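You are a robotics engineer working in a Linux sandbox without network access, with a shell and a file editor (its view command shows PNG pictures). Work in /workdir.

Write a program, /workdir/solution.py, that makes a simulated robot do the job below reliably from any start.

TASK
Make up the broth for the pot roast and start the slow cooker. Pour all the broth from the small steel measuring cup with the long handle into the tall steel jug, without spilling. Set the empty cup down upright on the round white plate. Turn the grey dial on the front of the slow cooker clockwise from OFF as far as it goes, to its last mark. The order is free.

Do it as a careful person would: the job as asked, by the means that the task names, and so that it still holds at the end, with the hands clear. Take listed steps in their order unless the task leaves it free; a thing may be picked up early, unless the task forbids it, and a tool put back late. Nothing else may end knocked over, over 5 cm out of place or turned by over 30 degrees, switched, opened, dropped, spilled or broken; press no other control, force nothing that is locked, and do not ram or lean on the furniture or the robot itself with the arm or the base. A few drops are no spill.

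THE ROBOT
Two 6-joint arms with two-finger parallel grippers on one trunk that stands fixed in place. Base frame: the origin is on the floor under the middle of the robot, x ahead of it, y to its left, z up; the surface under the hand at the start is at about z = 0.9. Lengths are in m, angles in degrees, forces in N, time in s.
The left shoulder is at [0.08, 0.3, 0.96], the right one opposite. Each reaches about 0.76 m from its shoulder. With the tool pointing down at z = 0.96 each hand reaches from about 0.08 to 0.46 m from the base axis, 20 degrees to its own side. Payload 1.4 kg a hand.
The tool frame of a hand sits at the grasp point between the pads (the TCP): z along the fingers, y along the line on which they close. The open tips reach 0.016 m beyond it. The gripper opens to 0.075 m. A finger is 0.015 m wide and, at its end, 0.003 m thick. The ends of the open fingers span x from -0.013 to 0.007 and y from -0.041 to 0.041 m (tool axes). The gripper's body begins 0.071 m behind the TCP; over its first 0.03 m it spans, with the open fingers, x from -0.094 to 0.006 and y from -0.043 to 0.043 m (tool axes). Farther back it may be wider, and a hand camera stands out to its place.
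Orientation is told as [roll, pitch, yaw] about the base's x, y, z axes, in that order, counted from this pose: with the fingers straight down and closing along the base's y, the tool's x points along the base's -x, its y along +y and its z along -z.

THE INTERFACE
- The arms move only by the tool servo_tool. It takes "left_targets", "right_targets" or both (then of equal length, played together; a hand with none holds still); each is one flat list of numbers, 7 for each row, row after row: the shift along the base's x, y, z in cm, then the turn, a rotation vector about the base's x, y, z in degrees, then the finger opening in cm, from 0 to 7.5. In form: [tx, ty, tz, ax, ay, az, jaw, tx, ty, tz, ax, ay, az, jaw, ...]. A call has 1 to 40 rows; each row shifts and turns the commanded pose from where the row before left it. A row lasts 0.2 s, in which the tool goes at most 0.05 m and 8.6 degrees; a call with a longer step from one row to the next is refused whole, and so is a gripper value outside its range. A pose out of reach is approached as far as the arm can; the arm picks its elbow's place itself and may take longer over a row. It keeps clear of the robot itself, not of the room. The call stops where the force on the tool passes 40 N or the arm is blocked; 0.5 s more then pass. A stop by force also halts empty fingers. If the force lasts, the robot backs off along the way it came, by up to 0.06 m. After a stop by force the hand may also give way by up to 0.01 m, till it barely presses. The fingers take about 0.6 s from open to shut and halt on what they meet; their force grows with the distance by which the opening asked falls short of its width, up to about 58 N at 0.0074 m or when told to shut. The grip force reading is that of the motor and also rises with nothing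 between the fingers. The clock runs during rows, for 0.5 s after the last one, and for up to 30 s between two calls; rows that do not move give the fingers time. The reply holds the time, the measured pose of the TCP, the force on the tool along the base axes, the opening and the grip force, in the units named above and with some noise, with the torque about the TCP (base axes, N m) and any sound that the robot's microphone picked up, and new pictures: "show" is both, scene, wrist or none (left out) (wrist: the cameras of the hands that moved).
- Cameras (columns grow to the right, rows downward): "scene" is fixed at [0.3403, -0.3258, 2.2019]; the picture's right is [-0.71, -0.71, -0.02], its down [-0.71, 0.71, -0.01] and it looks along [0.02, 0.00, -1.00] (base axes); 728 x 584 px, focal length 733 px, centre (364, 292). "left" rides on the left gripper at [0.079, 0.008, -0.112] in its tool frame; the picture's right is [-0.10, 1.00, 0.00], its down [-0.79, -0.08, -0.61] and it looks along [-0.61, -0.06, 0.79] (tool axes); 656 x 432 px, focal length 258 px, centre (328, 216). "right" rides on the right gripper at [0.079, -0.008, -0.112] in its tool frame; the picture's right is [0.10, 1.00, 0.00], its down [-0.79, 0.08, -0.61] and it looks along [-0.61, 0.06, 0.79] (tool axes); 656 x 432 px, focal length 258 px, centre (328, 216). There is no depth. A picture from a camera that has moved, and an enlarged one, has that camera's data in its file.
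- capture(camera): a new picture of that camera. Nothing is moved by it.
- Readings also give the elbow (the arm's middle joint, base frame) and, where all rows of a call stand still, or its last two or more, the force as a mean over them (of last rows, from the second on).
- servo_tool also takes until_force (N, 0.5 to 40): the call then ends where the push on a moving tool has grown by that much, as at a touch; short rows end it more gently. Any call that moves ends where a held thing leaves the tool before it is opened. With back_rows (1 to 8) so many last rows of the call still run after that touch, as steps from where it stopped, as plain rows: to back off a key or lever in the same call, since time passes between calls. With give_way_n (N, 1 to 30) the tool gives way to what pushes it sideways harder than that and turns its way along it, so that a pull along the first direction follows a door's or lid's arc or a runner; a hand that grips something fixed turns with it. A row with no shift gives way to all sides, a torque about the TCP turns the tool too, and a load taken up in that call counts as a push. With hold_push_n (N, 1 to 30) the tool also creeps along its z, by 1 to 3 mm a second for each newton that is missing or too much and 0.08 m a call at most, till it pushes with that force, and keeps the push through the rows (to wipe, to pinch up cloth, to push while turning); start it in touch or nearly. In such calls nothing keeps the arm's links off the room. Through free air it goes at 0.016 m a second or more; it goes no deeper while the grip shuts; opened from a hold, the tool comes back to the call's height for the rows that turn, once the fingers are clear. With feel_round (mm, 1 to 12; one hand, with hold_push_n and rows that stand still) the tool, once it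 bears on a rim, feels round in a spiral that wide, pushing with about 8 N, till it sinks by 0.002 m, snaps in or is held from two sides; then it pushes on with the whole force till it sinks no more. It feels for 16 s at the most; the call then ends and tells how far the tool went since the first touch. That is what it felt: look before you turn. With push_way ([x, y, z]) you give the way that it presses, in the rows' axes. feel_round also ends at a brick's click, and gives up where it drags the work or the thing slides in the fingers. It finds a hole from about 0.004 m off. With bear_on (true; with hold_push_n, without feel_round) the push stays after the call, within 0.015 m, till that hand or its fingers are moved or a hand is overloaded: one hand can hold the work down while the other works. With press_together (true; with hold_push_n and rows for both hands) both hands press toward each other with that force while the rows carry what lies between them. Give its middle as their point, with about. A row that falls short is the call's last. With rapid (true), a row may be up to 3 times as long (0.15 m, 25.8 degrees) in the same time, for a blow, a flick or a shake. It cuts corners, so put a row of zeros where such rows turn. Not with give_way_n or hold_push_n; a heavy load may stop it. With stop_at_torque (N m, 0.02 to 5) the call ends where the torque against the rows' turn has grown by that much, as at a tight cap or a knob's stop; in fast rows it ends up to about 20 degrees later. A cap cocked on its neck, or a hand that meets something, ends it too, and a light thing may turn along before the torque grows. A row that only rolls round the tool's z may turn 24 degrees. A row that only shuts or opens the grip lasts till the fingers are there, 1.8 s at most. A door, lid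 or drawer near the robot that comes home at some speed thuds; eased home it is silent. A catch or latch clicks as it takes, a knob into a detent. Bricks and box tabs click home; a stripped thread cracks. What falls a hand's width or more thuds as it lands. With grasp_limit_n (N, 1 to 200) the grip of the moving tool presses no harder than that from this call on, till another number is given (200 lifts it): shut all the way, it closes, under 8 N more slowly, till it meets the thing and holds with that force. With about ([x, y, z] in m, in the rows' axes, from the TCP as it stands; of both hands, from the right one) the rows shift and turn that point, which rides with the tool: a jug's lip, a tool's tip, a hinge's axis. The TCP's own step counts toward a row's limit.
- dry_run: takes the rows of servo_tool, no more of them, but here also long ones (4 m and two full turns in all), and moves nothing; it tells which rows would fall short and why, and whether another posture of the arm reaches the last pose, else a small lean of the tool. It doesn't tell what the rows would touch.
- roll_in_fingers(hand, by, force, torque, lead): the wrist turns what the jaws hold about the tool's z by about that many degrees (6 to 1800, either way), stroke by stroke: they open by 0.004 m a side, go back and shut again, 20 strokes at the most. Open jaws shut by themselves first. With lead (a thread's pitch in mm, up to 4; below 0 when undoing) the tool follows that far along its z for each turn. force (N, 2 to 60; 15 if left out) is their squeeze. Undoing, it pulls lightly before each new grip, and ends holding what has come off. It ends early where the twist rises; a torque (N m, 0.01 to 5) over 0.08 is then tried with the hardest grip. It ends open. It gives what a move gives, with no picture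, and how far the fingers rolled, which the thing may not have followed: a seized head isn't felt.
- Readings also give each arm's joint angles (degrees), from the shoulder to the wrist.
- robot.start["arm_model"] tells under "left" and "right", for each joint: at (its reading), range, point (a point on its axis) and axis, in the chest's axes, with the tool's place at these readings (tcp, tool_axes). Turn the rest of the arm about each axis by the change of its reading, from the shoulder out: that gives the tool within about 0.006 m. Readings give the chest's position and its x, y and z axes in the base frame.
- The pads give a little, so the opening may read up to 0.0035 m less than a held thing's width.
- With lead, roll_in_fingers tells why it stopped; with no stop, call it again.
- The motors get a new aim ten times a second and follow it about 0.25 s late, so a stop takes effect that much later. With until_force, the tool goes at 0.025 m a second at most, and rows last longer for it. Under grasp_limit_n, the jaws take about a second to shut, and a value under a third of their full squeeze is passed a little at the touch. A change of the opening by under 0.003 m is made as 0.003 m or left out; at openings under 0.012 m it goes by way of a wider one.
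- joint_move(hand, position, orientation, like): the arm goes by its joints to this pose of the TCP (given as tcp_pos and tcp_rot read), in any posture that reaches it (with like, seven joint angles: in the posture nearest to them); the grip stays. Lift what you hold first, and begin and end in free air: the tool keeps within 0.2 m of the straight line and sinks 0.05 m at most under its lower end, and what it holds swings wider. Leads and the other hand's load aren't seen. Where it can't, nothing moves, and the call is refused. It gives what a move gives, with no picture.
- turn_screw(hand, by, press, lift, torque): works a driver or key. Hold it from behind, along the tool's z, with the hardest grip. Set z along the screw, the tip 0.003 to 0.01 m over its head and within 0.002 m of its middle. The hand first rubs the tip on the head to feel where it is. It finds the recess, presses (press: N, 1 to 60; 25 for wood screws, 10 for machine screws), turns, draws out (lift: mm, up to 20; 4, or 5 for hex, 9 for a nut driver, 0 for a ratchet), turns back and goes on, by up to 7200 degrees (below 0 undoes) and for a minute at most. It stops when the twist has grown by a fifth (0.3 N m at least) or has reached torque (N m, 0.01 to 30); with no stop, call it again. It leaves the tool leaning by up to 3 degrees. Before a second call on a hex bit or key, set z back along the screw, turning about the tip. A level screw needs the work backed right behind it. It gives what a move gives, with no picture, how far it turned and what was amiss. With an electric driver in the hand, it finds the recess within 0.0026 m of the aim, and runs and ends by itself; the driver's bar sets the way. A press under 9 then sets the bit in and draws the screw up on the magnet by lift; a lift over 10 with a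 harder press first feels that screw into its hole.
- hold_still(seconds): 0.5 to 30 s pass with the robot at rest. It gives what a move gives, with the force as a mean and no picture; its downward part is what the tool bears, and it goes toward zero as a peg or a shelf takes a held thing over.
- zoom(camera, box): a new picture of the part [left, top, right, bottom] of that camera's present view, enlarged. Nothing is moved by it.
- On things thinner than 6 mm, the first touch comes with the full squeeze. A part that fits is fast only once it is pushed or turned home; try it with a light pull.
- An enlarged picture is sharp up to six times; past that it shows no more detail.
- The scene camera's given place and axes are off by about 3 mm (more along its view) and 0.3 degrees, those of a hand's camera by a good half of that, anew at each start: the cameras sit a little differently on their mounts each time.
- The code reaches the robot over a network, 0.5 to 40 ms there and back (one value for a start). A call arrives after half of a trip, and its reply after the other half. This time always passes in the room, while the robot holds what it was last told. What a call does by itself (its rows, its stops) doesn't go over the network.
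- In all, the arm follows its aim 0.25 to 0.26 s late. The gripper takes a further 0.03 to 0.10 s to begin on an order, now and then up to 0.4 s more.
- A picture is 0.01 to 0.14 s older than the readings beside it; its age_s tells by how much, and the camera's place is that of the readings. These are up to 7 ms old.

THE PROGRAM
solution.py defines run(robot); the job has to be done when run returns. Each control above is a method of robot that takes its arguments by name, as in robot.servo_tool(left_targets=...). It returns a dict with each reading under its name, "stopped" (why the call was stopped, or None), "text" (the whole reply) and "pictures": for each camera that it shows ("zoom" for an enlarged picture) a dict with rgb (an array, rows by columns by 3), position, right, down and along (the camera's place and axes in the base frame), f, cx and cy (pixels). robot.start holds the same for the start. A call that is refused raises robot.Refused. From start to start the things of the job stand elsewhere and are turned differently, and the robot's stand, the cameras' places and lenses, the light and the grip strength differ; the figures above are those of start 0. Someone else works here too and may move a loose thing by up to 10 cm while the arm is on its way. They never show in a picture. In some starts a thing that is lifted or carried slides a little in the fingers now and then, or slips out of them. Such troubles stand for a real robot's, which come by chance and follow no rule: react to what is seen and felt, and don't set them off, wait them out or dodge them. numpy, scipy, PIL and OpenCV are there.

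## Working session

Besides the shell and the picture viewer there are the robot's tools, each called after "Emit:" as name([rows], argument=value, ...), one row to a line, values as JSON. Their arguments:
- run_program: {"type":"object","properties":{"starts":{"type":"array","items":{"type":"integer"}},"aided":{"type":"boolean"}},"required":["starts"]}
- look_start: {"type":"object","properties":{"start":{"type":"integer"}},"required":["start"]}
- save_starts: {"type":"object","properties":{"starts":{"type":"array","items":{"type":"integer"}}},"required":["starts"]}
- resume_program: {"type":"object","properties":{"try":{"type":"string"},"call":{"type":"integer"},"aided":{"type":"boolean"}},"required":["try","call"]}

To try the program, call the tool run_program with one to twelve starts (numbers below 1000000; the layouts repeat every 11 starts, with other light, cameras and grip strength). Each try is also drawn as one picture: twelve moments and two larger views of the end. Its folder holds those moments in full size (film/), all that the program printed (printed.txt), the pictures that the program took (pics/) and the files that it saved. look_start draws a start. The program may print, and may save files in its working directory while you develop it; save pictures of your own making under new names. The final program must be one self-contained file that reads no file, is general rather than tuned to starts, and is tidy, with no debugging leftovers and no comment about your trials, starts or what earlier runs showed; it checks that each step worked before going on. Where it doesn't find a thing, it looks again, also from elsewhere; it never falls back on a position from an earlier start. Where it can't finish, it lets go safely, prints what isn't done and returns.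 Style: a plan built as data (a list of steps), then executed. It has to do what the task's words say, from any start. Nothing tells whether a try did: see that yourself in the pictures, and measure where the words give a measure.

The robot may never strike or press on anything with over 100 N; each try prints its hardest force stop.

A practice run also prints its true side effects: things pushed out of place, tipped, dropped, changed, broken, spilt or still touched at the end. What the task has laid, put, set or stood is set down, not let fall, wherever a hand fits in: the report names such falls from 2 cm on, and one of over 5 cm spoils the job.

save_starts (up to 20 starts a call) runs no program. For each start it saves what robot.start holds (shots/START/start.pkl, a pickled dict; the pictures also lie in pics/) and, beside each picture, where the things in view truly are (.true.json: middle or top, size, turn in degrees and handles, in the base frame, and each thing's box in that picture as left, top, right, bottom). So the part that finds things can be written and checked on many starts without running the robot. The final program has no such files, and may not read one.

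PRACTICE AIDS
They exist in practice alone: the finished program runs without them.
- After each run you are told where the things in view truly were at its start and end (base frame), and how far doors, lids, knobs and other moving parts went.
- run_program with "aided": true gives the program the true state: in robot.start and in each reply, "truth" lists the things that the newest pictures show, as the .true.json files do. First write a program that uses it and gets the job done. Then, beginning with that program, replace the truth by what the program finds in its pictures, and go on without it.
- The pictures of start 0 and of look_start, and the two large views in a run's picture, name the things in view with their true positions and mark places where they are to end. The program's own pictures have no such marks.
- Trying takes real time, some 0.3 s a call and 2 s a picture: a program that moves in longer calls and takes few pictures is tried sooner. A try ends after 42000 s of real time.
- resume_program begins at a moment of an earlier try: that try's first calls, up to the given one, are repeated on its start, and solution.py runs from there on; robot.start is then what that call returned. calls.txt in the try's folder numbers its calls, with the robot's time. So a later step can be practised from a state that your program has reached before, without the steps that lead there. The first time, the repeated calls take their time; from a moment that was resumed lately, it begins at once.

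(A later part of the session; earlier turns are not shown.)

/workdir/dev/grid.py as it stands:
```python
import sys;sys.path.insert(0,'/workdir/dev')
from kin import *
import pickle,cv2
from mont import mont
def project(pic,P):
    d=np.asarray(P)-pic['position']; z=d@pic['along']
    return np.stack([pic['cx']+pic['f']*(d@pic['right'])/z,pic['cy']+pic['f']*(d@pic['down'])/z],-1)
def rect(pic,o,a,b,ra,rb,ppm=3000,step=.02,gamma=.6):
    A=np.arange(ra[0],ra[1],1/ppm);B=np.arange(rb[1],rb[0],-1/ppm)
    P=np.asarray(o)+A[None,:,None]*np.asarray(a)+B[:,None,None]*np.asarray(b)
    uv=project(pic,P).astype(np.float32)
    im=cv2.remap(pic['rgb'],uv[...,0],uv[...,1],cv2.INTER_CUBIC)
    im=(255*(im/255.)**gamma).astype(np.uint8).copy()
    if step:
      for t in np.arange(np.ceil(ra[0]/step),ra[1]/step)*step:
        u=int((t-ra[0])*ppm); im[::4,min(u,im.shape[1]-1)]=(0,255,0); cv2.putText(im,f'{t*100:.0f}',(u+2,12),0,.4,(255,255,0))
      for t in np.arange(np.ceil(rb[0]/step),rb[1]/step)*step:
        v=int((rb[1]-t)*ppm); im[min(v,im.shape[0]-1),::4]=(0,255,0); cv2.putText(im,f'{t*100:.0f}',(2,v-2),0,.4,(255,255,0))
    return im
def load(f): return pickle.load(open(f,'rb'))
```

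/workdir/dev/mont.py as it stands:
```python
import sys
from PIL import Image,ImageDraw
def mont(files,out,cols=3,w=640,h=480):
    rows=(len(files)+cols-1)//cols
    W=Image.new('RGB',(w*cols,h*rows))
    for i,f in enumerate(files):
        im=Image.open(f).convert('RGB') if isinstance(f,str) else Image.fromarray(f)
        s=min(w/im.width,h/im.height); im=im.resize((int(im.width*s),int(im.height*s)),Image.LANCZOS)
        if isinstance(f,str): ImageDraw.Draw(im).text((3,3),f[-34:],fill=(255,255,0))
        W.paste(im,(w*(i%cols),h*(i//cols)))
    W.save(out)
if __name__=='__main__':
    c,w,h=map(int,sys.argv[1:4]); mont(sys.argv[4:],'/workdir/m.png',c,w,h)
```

Emit:
run_program(starts=[2], aided=true)

```text
start 2: the program ran to its end; ended at 64 s after 48 calls; force stops 0; side effects: none; picture: runs/009_start2/film.png
truly, at the start (base frame, m): measuring cup middle [0.471, 0.08, 0.926], turned 174.0 degrees; steel jug middle [0.54, -0.195, 0.964], turned 56.0 degrees; side plate middle [0.46, 0.28, 0.91], turned -90.0 degrees; heat dial middle [0.686, -0.205, 0.972], turned to -60.0 degrees (shut -60.0, open 60.0); top drawer unit drawer middle [0.612, 0.362, 0.779], slid to 0.0 (shut 0.0, open 0.475); bay leaf middle [0.665, 0.135, 0.905], turned -86.0 degrees; herb dish middle [0.68, 0.135, 0.909], turned -90.0 degrees; right pantry cupboard door middle [0.414, -0.399, 0.511], turned to 0.0 degrees (shut 0.0, open 108.0); bay leaf middle [0.694, 0.135, 0.905], turned -95.0 degrees; second drawer unit drawer middle [0.612, 0.362, 0.635], slid to 0.0 (shut 0.0, open 0.475); kitchen timer middle [0.73, 0.26, 0.917], turned -78.0 degrees; dial middle [0.73, 0.26, 0.948], turned to 0.0 degrees (shut 0.0, open 355.0); left pantry cupboard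 door middle [0.414, -0.101, 0.511], turned to 0.0 degrees (shut 0.0, open 108.0)
truly, at the end (base frame, m): measuring cup middle [0.471, 0.08, 0.926], turned 174.0 degrees; steel jug middle [0.54, -0.195, 0.964], turned 56.0 degrees; side plate middle [0.46, 0.28, 0.91], turned -90.0 degrees; heat dial middle [0.686, -0.205, 0.972], turned to -60.0 degrees (shut -60.0, open 60.0); clear key middle [0.695, -0.308, 0.963], slid to -0.0 (shut 0.0, open 0.002); onion piece middle [0.793, -0.365, 1.066], turned -67.0 degrees; timer key middle [0.695, -0.269, 0.963], slid to -0.0 (shut 0.0, open 0.002); onion piece middle [0.804, -0.34, 1.065], turned -56.0 degrees; onion piece middle [0.813, -0.371, 1.065], turned -43.0 degrees; onion piece middle [0.823, -0.355, 1.066], turned -98.0 degrees; onion piece middle [0.832, -0.381, 1.065], turned -144.0 degrees; onion piece middle [0.808, -0.31, 1.065], turned -114.0 degrees; onion piece middle [0.769, -0.246, 1.066], turned -6.0 degrees; onion piece middle [0.83, -0.338, 1.065], turned -78.0 degrees; onion piece middle [0.794, -0.268, 1.066], turned -128.0 degrees; onion piece middle [0.827, -0.314, 1.066], turned -120.0 degrees
truly, parts that move: heat dial turns from -60 (shut) to 60 (open) degrees: -60 at the start, -60 to -60 on the way, -60 at the end; top drawer unit drawer slides from 0 (shut) to 475 (open) mm: 0 at the start, 0 to 0 on the way, 0 at the end; right pantry cupboard door turns from 0 (shut) to 108 (open) degrees: 0 at the start, 0 to 0 on the way, 0 at the end; second drawer unit drawer slides from 0 (shut) to 475 (open) mm: 0 at the start, 0 to 0 on the way, 0 at the end; dial turns from 0 (shut) to 355 (open) degrees: 0 at the start, 0 to 0 on the way, 0 at the end; left pantry cupboard door turns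 from 0 (shut) to 108 (open) degrees: 0 at the start, 0 to 0 on the way, 0 at the end; clear key slides from 0 (shut) to 2 (open) mm: -0 at the start, -0 to -0 on the way, -0 at the end; timer key slides from 0 (shut) to 2 (open) mm: -0 at the start, -0 to -0 on the way, -0 at the end
.   0.1 -0.1] [0. 0. 0.] [-18.5, 17.1, 0.0, 91.7, 1.9, 67.8, -8.3] 0.035
   up20 44.3 [ 0.2  0.1 10.2] [ 0.2  0.4 -0. ] [-18.5, 17.1, 0.0, 89.0, 5.1, 67.8, -8.3] 0.035
   still 45.4 [0.  0.  0.3] [-0.  -0.1  0. ] [-18.5, 17.1, 0.0, 89.0, 5.0, 67.8, -8.3] 0.035
   still 46.5 [0.1 0.  0.1] [0. 0. 0.] [-18.5, 17.1, 0.0, 89.0, 5.0, 67.8, -8.3] 0.035
   still 47.6 [0.  0.  0.1] [0. 0. 0.] [-18.5, 17.1, 0.0, 89.0, 5.0, 67.8, -8.3] 0.035
   dn20 48.6 [ -0.2   0.4 -12.7] [-0.1 -0.2 -0.1] [-18.5, 17.1, 0.0, 92.0, 1.7, 67.9, -8.3] 0.035
   shut 51.5 [-0.1 -0.2 -0.3] [0.  0.  0.1] [-18.5, 17.1, 0.0, 92.1, 1.7, 67.9, -8.3] 0.0
   open 53.0 [ 0.   0.1 -0.1] [0. 0. 0.] [-18.5, 17.1, 0.0, 92.1, 1.7, 67.9, -8.3] 0.035
   left3 54.1 [0.4 2.2 0. ] [-0.1  0.1  0. ] [-18.2, 17.1, 0.0, 92.1, 1.7, 68.1, -8.3] 0.035
   left3 55.3 [-0.1  2.9 -3.2] [0.1 0.3 0.1] [-17.8, 17.1, 0.0, 92.5, 1.6, 68.4, -8.2] 0.035
   left3 56.4 [ 0.   2.7 -1.9] [0.1 0.2 0.1] [-17.4, 17.1, 0.0, 92.8, 1.5, 68.7, -8.1] 0.035
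   left3 57.5 [ 0.5  3.2 -2.3] [ 0.1  0.2 -0. ] [-17.0, 17.1, 0.0, 93.2, 1.4, 69.1, -7.9] 0.035
   left3 58.6 [0.7 1.8 0. ] [ 0.   0.1 -0. ] [-16.8, 17.1, 0.0, 93.2, 1.3, 69.4, -7.8] 0.035
   right3 59.8 [-0.5 -0.8 -0.5] [ 0.  -0.  -0.1] [-16.9, 17.1, 0.0, 93.2, 1.3, 69.3, -7.8] 0.035
   right3 60.9 [-0.5 -1.5 -0.1] [ 0.   0.  -0.1] [-17.1, 17.1, 0.0, 93.2, 1.3, 69.2, -7.8] 0.035
   right3 62.0 [-0.7 -2.2  0.3] [ 0.1  0.  -0. ] [-17.4, 17.1, 0.0, 93.2, 1.4, 69.0, -7.8] 0.035
   right3 63.1 [ 0.3 -2.5  2.2] [ 0.  -0.3 -0.1] [-17.7, 17.1, 0.0, 92.9, 1.4, 68.7, -7.8] 0.035
   right3 64.3 [-1.  -3.6  0. ] [ 0.1 -0.1 -0.1] [-18.1, 17.1, 0.0, 92.9, 1.4, 68.3, -7.9] 0.035
time: 64.3
left_tcp_pos: [0.2998, 0.2448, 1.0248]
left_tcp_rot: [-0.5, -0.2, 0.0]
left_ft_force: [-0.6, 0.2, -1.1]
left_mean force: [-0.48, 0.01, -0.68]
left_ft_torque: [-0.04, -0.03, 0.02]
left_finger_gap: 0.075
left_grasp_force: 0.0
left_joint angles: [10.7, 4.2, 0.0, 90.0, 85.5, 89.6, 10.8]
left_elbow: [0.0982, 0.2932, 1.223]
right_tcp_pos: [0.5975, -0.4177, 1.0598]
right_tcp_rot: [1.0, -70.2, 3.9]
right_ft_force: [-3.6, 1.4, -1.6]
right_mean force: [-3.29, 1.88, -1.44]
right_ft_torque: [0.04, -0.01, -0.07]
right_finger_gap: 0.035
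right_grasp_force: 0.1
right_joint angles: [-18.1, 17.1, 0.0, 92.9, 1.4, 68.3, -7.9]
right_elbow: [0.1529, -0.3299, 1.2121]
right joints allow a turn about the tool's z of: [120.0, -110.0]
chest position: [0.0001, -0.0002, 0.9599]
chest axes: [[1.0, 0.0, 0.0], [0.0, 1.0, 0.0], [0.0, 0.0, 1.0]]
```

```bash
cd /workdir; ls runs; cut -c1-150 runs/009_start2/printed.txt | head -42
```

```text
002_start1
003_start2
004_start2
009_start2
r t 1.8 err [-2. -2. -2.] [-0.   0.1 -0.1] F [-1.5, 0.6, -1.5] [0.04, -0.02, -0.02] gap 0.075 0.0  
l t 3.5 err [-0.  1. -1.] [0.1 0.1 0.1] F [-2.0, 0.1, -2.4] [-0.02, -0.02, 0.02] gap 0.075 0.0  
r t 6.6 err [2. 2. 1.] [-0.2  0.4  0. ] F [2.5, 0.3, 2.2] [-0.03, 0.04, -0.02] gap 0.035 0.0  
r t 10.9 err [-5. -0. -0.] [0.  0.1 0.3] F [-5.0, 1.4, -2.0] [0.02, 0.09, 0.07] gap 0.035 0.1  
   still 12.1 [0.  0.1 0.1] [0. 0. 0.] [-18.7, 16.9, 0.0, 93.1, 1.9, 67.6, -8.7] 0.035
   still 13.2 [0.1 0.  0.1] [0. 0. 0.] [-18.7, 16.9, 0.0, 93.0, 1.9, 67.6, -8.7] 0.035
   still 14.3 [0.1 0.  0.1] [0. 0. 0.] [-18.7, 16.9, 0.0, 93.0, 1.9, 67.6, -8.7] 0.035
   shut 15.6 [ 1.7 -0.8  2.6] [ 0.  -0.5 -0.3] [-18.6, 17.0, 0.0, 92.7, 1.5, 67.8, -8.3] 0.0
   open 17.0 [0.1 0.3 0.1] [ 0.  -0.   0.1] [-18.6, 17.0, 0.0, 92.7, 1.5, 67.8, -8.3] 0.035
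   shutlim 19.5 [0.1 0.  0.1] [-0.  -0.  -0.1] [-18.6, 17.0, 0.0, 92.7, 1.5, 67.8, -8.3] 0.0
   open 20.8 [ 0.  -0.1  0.1] [ 0.  -0.1  0. ] [-18.6, 17.0, 0.0, 92.7, 1.5, 67.8, -8.3] 0.035
   up3 21.9 [ 0.4 -0.2  1.2] [-0.1 -0.1  0. ] [-18.6, 17.0, 0.0, 92.5, 1.5, 67.8, -8.3] 0.035
   up3 23.1 [ 0.8 -0.2  3.4] [-0.1 -0.1  0. ] [-18.6, 17.0, 0.0, 91.8, 2.0, 67.8, -8.3] 0.035
   up3 24.2 [ 0.3 -0.1  3. ] [ 0.  -0.1  0. ] [-18.6, 17.0, 0.0, 91.2, 2.6, 67.8, -8.3] 0.035
   up3 25.3 [0.2 0.  3. ] [0. 0. 0.] [-18.6, 17.1, 0.0, 90.5, 3.3, 67.8, -8.3] 0.035
   up3 26.4 [0.2 0.2 2.3] [0.  0.1 0.1] [-18.6, 17.1, 0.0, 89.8, 4.0, 67.8, -8.3] 0.035
   up3 27.6 [-0.1  0.   2.9] [ 0.   0.1 -0. ] [-18.6, 17.1, 0.0, 89.1, 4.8, 67.8, -8.3] 0.035
   up3 28.7 [-0.1 -0.1  2. ] [ 0.  -0.  -0.1] [-18.6, 17.1, 0.0, 88.7, 5.3, 67.8, -8.3] 0.035
   up3 29.8 [0.5 0.2 3.3] [-0.   0.   0.1] [-18.6, 17.1, 0.0, 87.9, 6.0, 67.8, -8.3] 0.035
   still 30.9 [0.  0.  0.1] [ 0.  -0.1  0. ] [-18.6, 17.1, 0.0, 87.9, 6.0, 67.8, -8.3] 0.035
   still 32.1 [0.  0.  0.1] [-0.  -0.  -0.1] [-18.6, 17.1, 0.0, 87.9, 6.0, 67.8, -8.3] 0.035
   dn3 33.2 [0.1 0.  0. ] [0. 0. 0.] [-18.6, 17.1, 0.0, 87.9, 5.9, 67.8, -8.3] 0.035
   dn3 34.3 [-0.1  0.  -1.3] [0. 0. 0.] [-18.5, 17.1, 0.0, 88.2, 5.7, 67.8, -8.3] 0.035
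   dn3 35.5 [-0.5  0.2 -3.5] [0.1 0.1 0.1] [-18.5, 17.1, 0.0, 88.9, 5.1, 67.8, -8.3] 0.035
   dn3 36.6 [ 0.1  0.  -2.1] [-0. -0.  0.] [-18.5, 17.1, 0.0, 89.4, 4.4, 67.8, -8.3] 0.035
   dn3 37.7 [-0.1 -0.1 -1.7] [-0.  -0.1  0. ] [-18.5, 17.1, 0.0, 89.9, 3.9, 67.8, -8.3] 0.035
   dn3 38.8 [ 0.3  0.1 -2. ] [-0.1 -0.1 -0.1] [-18.5, 17.1, 0.0, 90.4, 3.3, 67.8, -8.3] 0.035
   dn3 40.0 [-0.1  0.1 -3. ] [0.  0.  0.1] [-18.5, 17.1, 0.0, 91.1, 2.6, 67.8, -8.3] 0.035
   dn3 41.1 [-0.3  0.1 -2.5] [-0.  -0.1  0. ] [-18.5, 17.1, 0.0, 91.7, 1.9, 67.8, -8.3] 0.035
   still 42.2 [ 0.   0.  -0.1] [-0.   0.1  0. ] [-18.5, 17.1, 0.0, 91.7, 1.9, 67.8, -8.3] 0.035
   still 43.3 [ 0.   0.1 -0.1] [0. 0. 0.] [-18.5, 17.1, 0.0, 91.7, 1.9, 67.8, -8.3] 0.035
   up20 44.3 [ 0.2  0.1 10.2] [ 0.2  0.4 -0. ] [-18.5, 17.1, 0.0, 89.0, 5.1, 67.8, -8.3] 0.035
   still 45.4 [0.  0.  0.3] [-0.  -0.1  0. ] [-18.5, 17.1, 0.0, 89.0, 5.0, 67.8, -8.3] 0.035
   still 46.5 [0.1 0.  0.1] [0. 0. 0.] [-18.5, 17.1, 0.0, 89.0, 5.0, 67.8, -8.3] 0.035
   still 47.6 [0.  0.  0.1] [0. 0. 0.] [-18.5, 17.1, 0.0, 89.0, 5.0, 67.8, -8.3] 0.035
   dn20 48.6 [ -0.2   0.4 -12.7] [-0.1 -0.2 -0.1] [-18.5, 17.1, 0.0, 92.0, 1.7, 67.9, -8.3] 0.035
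   shut 51.5 [-0.1 -0.2 -0.3] [0.  0.  0.1] [-18.5, 17.1, 0.0, 92.1, 1.7, 67.9, -8.3] 0.0
   open 53.0 [ 0.   0.1 -0.1] [0. 0. 0.] [-18.5, 17.1, 0.0, 92.1, 1.7, 67.9, -8.3] 0.035
   left3 54.1 [0.4 2.2 0. ] [-0.1  0.1  0. ] [-18.2, 17.1, 0.0, 92.1, 1.7, 68.1, -8.3] 0.035
   left3 55.3 [-0.1  2.9 -3.2] [0.1 0.3 0.1] [-17.8, 17.1, 0.0, 92.5, 1.6, 68.4, -8.2] 0.035
   left3 56.4 [ 0.   2.7 -1.9] [0.1 0.2 0.1] [-17.4, 17.1, 0.0, 92.8, 1.5, 68.7, -8.1] 0.035
   left3 57.5 [ 0.5  3.2 -2.3] [ 0.1  0.2 -0. ] [-17.0, 17.1, 0.0, 93.2, 1.4, 69.1, -7.9] 0.035
```

```bash
cd /workdir; cut -c1-230 runs/003_start2/printed.txt | grep -v '^left_\|^right_\|^chest' | head -70; python3 dev/mont.py 4 400 300 runs/003_start2/{c,d,f30,f60,f90,f120,gh,j6,e0,e30,e60,e90,e120,g,i,k}.png
```

```text
r t 1.8 err [-2. -2. -2.] [-0.   0.1 -0.1] F [-1.5, 0.6, -1.5] [0.04, -0.02, -0.02] gap 0.075 0.0  
l t 3.5 err [-0.  1. -1.] [0.1 0.1 0.1] F [-2.0, 0.1, -2.4] [-0.02, -0.02, 0.02] gap 0.075 0.0  
r t 6.2 err [-0.  4. -1.] [ 0.7  0.8 -0.2] F [0.6, 1.6, -2.1] [0.03, 0.02, -0.02] gap 0.075 0.0  
l t 8.7 err [-1.  1.  5.] [-0.4  0.  -0. ] F [-0.1, 0.8, 2.2] [0.0, 0.07, 0.0] gap 0.055 0.1  
l t 10.7 err [ 2. -2.  2.] [-0.  -0.3  0.2] F [-0.2, -0.4, 1.1] [-0.01, 0.04, 0.0] gap 0.055 0.1  
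l t 11.8 err [-1.  0. -5.] [ 0.2  0.3 -0. ] F [1.2, -1.5, 1.6] [0.0, 0.06, 0.03] gap 0.055 0.2  
l t 13.4 err [-0.  0.  0.] [ 0.3  0.1 -0.2] F [0.3, 0.3, 0.3] [0.05, 0.08, -0.01] gap 0.0175 52.0  
   TRUE measuring cup {'centre': [0.471, 0.08, 0.926], 'yaw': 175.0, 'tilt': 0, 'foot_top_z': [0.9, 0.952], 'handles': [[0.422, 0.084, 0.95]]}
l t 15.2 err [ -8.   6. -20.] [ 2.2  2.9 -0.1] F [0.3, -0.5, -4.2] [0.01, 0.06, 0.07] gap 0.0175 52.2  
   TRUE measuring cup {'centre': [0.462, 0.085, 0.933], 'yaw': 175.0, 'tilt': 4, 'foot_top_z': [0.901, 0.964], 'handles': [[0.415, 0.089, 0.959]]}
[0.50667203 0.08074982 0.95552429]
l t 18.2 err [ 1. -2.  6.] [-0.8 -0.4 -0.3] F [-2.5, 3.0, -5.9] [0.0, 0.07, -0.04] gap 0.0175 52.2  
   TRUE measuring cup {'centre': [0.471, 0.076, 1.082], 'yaw': 175.0, 'tilt': 1, 'foot_top_z': [1.055, 1.109], 'handles': [[0.423, 0.08, 1.106]]}
[0.51485828 0.07307104 1.10711907]
  UNREACH [-40.  53.  14.  64.   2.  -1.] -0.015
l t 20.8 err [-9. 22.  1.] [-0.9  0.6  4.7] F [0.6, -1.1, -0.7] [0.08, 0.18, 0.03] gap 0.0175 52.1  
   TRUE measuring cup {'centre': [0.545, -0.087, 1.085], 'yaw': 148.0, 'tilt': 1, 'foot_top_z': [1.058, 1.112], 'handles': [[0.504, -0.061, 1.108]]}
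[ 0.57997916 -0.10676115  1.10330115]
  UNREACH [-41.  53.  14.  64.   3.   0.] -0.016
  UNREACH [-41.  53.  14.  64.   5.   1.] -0.017
  UNREACH [-42.  53.  14.  64.   7.   3.] -0.018
  UNREACH [-42.  53.  14.  64.   9.   4.] -0.018
  UNREACH [-43.  53.  14.  64.  10.   5.] -0.019
  UNREACH [-43.  53.  14.  64.  12.   6.] -0.019
  UNREACH [-44.  53.  14.  64.  14.   7.] -0.019
  UNREACH [-44.  53.  14.  64.  15.   9.] -0.019
  UNREACH [-45.  53.  14.  63.  17.  10.] -0.019
  UNREACH [-46.  53.  14.  63.  19.  11.] -0.019
  UNREACH [-46.  53.  14.  63.  20.  12.] -0.019
  UNREACH [-47.  53.  14.  63.  22.  14.] -0.018
  UNREACH [-47.  54.  14.  62.  24.  15.] -0.018
  UNREACH [-48.  54.  14.  62.  25.  16.] -0.017
  UNREACH [-48.  54.  14.  61.  27.  17.] -0.016
l t 24.4 err [ -7.  19. -14.] [-0.5  1.1  1.6] F [6.8, -5.8, 0.2] [0.09, 0.27, -0.06] gap 0.0175 51.8  
   TRUE measuring cup {'centre': [0.55, -0.087, 1.084], 'yaw': 145.0, 'tilt': 29, 'foot_top_z': [1.041, 1.126], 'handles': [[0.503, -0.069, 1.104]]}
  UNREACH [-49.  54.  14.  61.  29.  19.] -0.015
  UNREACH [-49.  55.  14.  60.  30.  20.] -0.014
  UNREACH [-50.  55.  14.  59.  32.  22.] -0.013
  UNREACH [-50.  55.  14.  59.  33.  23.] -0.012
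  UNREACH [-51.  55.  14.  58.  35.  25.] -0.011
  UNREACH [-51.  56.  14.  57.  37.  26.] -0.009
  UNREACH [-52.  56.  14.  56.  38.  28.] -0.007
  UNREACH [-52.  57.  14.  55.  40.  30.] -0.005
  UNREACH [-52.  57.  14.  54.  41.  31.] -0.003
  UNREACH [-53.  58.  14.  53.  42.  33.] -0.001
l t 28.0 err [-3. 14. -5.] [-2.  -0.7 -1.1] F [4.3, -5.2, 1.7] [0.09, 0.15, -0.04] gap 0.0175 52.2  
   TRUE measuring cup {'centre': [0.549, -0.096, 1.092], 'yaw': 142.0, 'tilt': 60, 'foot_top_z': [1.041, 1.142], 'handles': [[0.497, -0.082, 1.102]]}
l t 31.6 err [-4. 17. 14.] [-2.8 -2.1 -2.7] F [1.3, -0.1, 1.4] [0.07, 0.1, -0.02] gap 0.0173 52.3  
   TRUE measuring cup {'centre': [0.537, -0.103, 1.107], 'yaw': 140.0, 'tilt': 90, 'foot_top_z': [1.06, 1.153], 'handles': [[0.484, -0.09, 1.102]]}
  UNREACH [-59.  53.  72. -55.  59. 120.] 0.064
  UNREACH [-59.  54.  72. -58.  58. 124.] 0.064
  UNREACH [-59.  55.  72. -61.  57. 127.] 0.064
  UNREACH [-59.  56.  72. -64.  57. 130.] 0.064
  UNREACH [-59.  57.  71. -66.  56. 133.] 0.064
  UNREACH [-59.  58.  71. -69.  55. 136.] 0.064
  UNREACH [-59.  59.  71. -71.  54. 138.] 0.063
  UNREACH [-59.  60.  71. -73.  53. 141.] 0.063
l t 34.2 err [ 4. 25. 11.] [-12.7   7.9  -4.2] F [0.4, -1.3, 0.6] [-0.02, 0.09, 0.03] gap 0.0173 52.0  
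   TRUE measuring cup {'centre': [0.529, -0.112, 1.108], 'yaw': 139.0, 'tilt': 106, 'foot_top_z': [1.057, 1.158], 'handles': [[0.477, -0.098, 1.097]]}
time: 34.2
left hand out of reach, approached as far as the arm can: row 10 (row 10: joint 6 at its end (1 is at the shoulder); short by 0.003 m and 4.0 degrees)
left joints allow a turn about the tool's z of: [0.0, -230.0]
  UNREACH [-59.  57.  71. -66.  56. 133.] 0.064
  UNREACH [-59.  54.  72. -58.  58. 124.] 0.064
  UNREACH [-52.  57.  14.  54.  41.  31.] -0.003
  UNREACH [-51.  56.  14.  57.  37.  26.] -0.009
  UNREACH [-50.  55.  14.  59.  32.  22.] -0.013
  UNREACH [-48.  54.  14.  61.  27.  17.] -0.016
  UNREACH [-47.  53.  14.  63.  22.  14.] -0.018
  UNREACH [-45.  53.  14.  63.  17.  10.] -0.019
```

View /workdir/m.png

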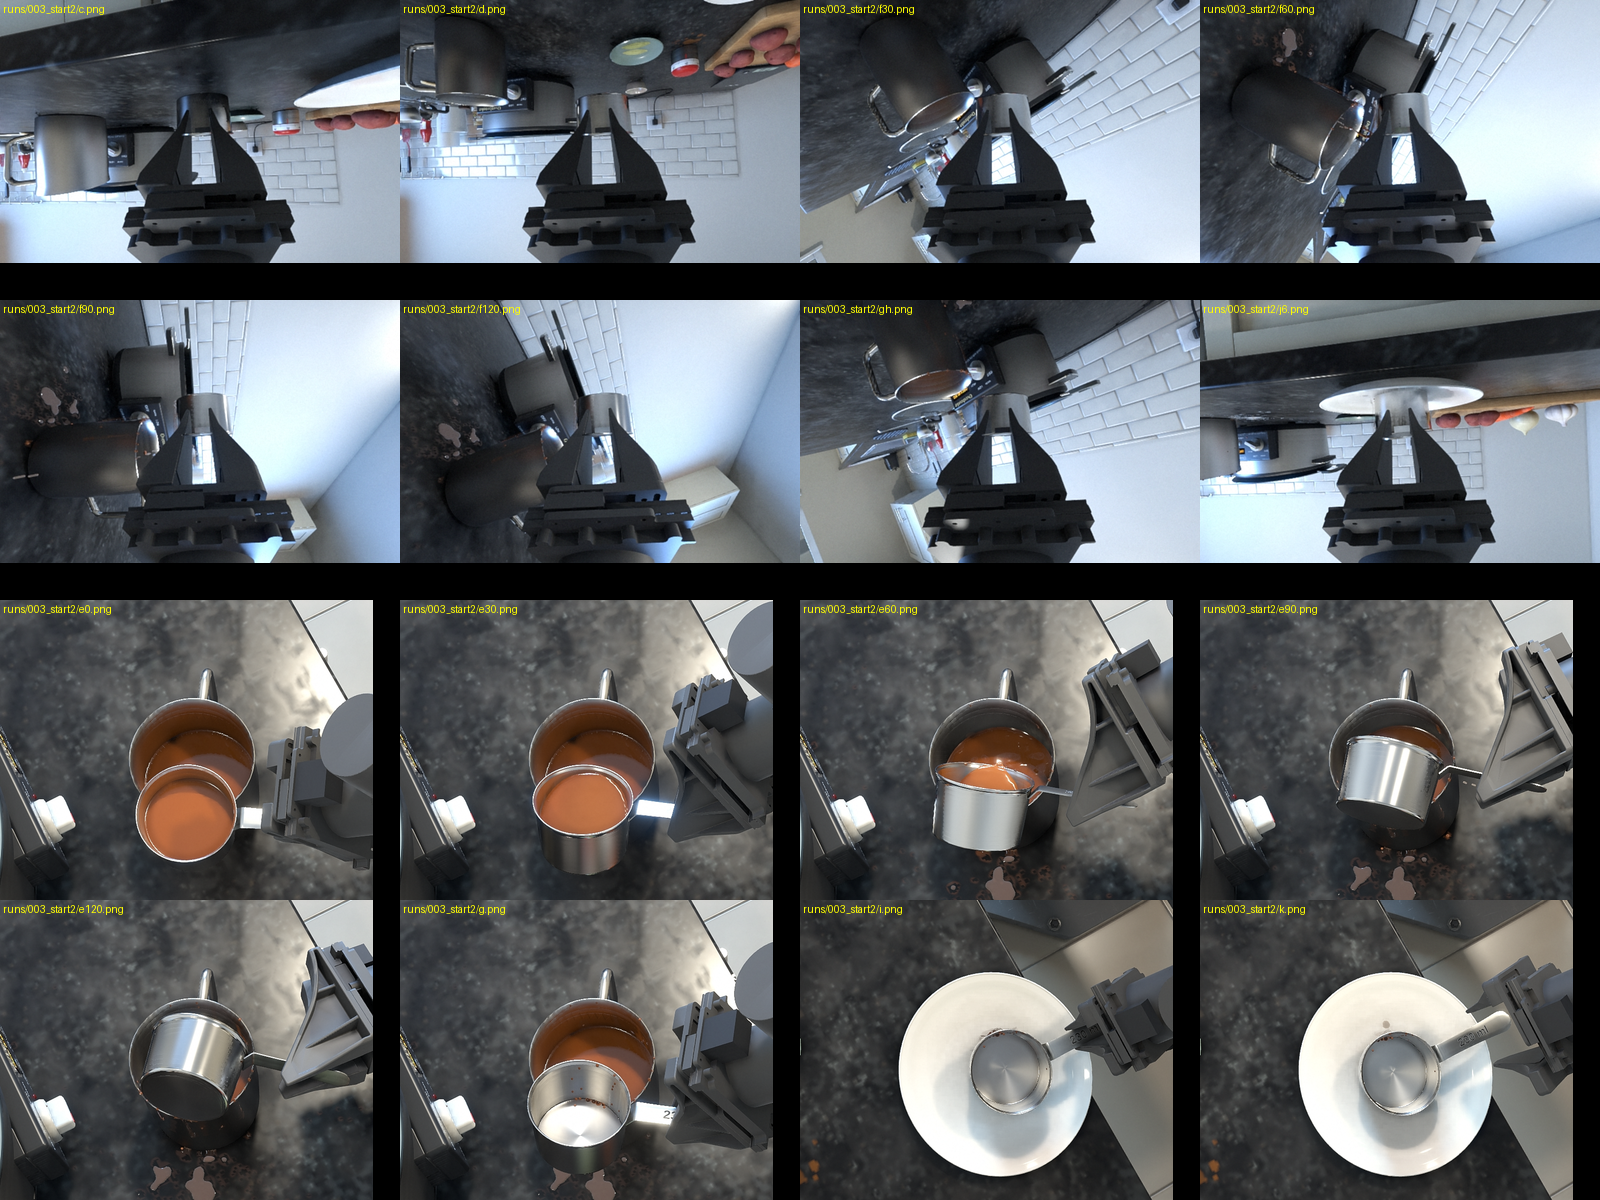

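```bash
cd /workdir; python3 - <<'EOF'
import pickle,numpy as np
P=[];C=[]
for i in range(100):
    s=pickle.load(open(f'shots/{i}/start.pkl','rb'))
    p=s['pictures']['scene']; P.append([*p['position'],p['f'],*p['along']]); C.append(s['chest position'])
P=np.array(P);np.set_printoptions(precision=2,suppress=True,linewidth=150)
for k in range(11): print(k,P[k::11].min(0),P[k::11].max(0))
print(np.min(C,0),np.max(C,0))
print([k for k in s])
EOF
cat dev/ov.py; cat dev/v3.py
```

```text
0 [ -0.05  -0.55   2.11 460.7   -0.38  -0.27  -1.  ] [  0.79   0.04   2.2  802.3    0.39   0.18  -0.91]
1 [  0.15  -0.38   1.99 524.1   -0.17  -0.03  -1.  ] [  0.57  -0.06   2.06 802.3    0.37   0.27  -0.93]
2 [  0.28  -0.3    1.98 564.9   -0.13  -0.4   -0.99] [  0.6    0.41   2.05 760.5    0.15   0.32  -0.91]
3 [  0.27  -0.07   2.02 553.2   -0.16  -0.38  -0.99] [  0.75   0.41   2.08 802.3    0.3    0.11  -0.92]
4 [  0.41  -0.11   2.02 571.6   -0.23  -0.27  -1.  ] [  0.84   0.3    2.07 802.3    0.22   0.08  -0.96]
5 [  0.11  -0.05   2.   564.2   -0.15  -0.3   -1.  ] [  0.72   0.32   2.34 802.3    0.37   0.07  -0.91]
6 [  0.15  -0.22   1.99 596.2   -0.26  -0.27  -1.  ] [  0.66   0.24   2.06 802.3    0.31   0.2   -0.94]
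7 [  0.26  -0.02   1.97 509.1   -0.18  -0.33  -1.  ] [  0.68   0.31   2.05 770.8    0.32  -0.05  -0.9 ]
8 [  0.2    0.06   2.02 555.3   -0.37  -0.36  -0.99] [  0.85   0.43   2.09 802.3    0.4    0.01  -0.91]
9 [  0.19  -0.34   1.98 563.    -0.14  -0.3   -1.  ] [  0.61   0.18   2.05 790.6    0.37   0.28  -0.92]
10 [  0.28  -0.36   1.97 577.6   -0.28  -0.41  -0.98] [  0.78   0.3    2.03 802.3    0.31   0.34  -0.89]
[-0.   -0.    0.96] [0.   0.   0.96]
['stopped', 'text', 'time', 'left_tcp_pos', 'left_tcp_rot', 'left_ft_force', 'left_ft_torque', 'left_finger_gap', 'left_grasp_force', 'left_joint angles', 'left_elbow', 'right_tcp_pos', 'right_tcp_rot', 'right_ft_force', 'right_ft_torque', 'right_finger_gap', 'right_grasp_force', 'right_joint angles', 'right_elbow', 'chest position', 'chest axes', 'pictures', 'arm_model']
import sys,time,pickle;sys.path.insert(0,'/workdir/dev')
from col import layout
from grid import rect,load,mont
for f in('a_geometry','b_vision'): exec(open(f'/workdir/src/{f}.py').read())
np.set_printoptions(suppress=True,precision=3,linewidth=160)
def draw(v,items,gamma=.7):
    im=(255*(v.rgb/255.)**gamma).astype(np.uint8).copy()
    for o,pose,c in items:
        for a,b in v.project(pose.carry(o.reshape(-1,3))).reshape(-1,2,2)-.5:
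            if np.abs(a).max()<5000: cv2.line(im,tuple((a*16).astype(int)),tuple(((.4*a+.6*b)*16).astype(int)),c,1,cv2.LINE_AA,4)
    return im
from ov import *
ims=[]
for f,l,h,k in [('003_start2/a',2,'left','cup'),('002_start1/c_b',1,'left','cup'),('004_start2/a',2,'right','jug'),('002_start1/d_front',1,'right','d'),('002_start1/d_side',1,'right','d')]+[('004_start2/'+n,2,'right','d') for n in('h','i','k20','l')]:
    d=load(f'/workdir/runs/{f}.pkl');v=View(d['pic']);L=layout(l);tcp=np.array(d['last'][h+'_tcp_pos'])
    o,T={'cup':(CUP_OUTLINE,upright([*L['cup'][:2],.951],bearing(L['hdir']))),'jug':(JUG_OUTLINE,upright([*L['jug'][:2],1.027],bearing(L['jdir']))),'d':(PANEL,upright(L['piv'],bearing(L['ax'])))}[k]
    t=time.time();A,m=sight(v,o,T,tcp)
    it=[(o,A,(0,255,0))]
    if k=='d':
        a=dial_angle(v,A);it.append((RIB,A@Pose(np.zeros(3),turn(X,a[0])),(255,0,255)))
    print(f,round(m,2),'tcp true-read',((T@A.inverse()).carry(tcp[None])[0]-tcp)*1000,'rot',rotvec(T.R@A.R.T).round(1),np.round(a,2) if k=='d' else '',round(time.time()-t,2))
    ims.append(draw(v,it))
mont(ims,'/workdir/m.png',3,656,432)
```

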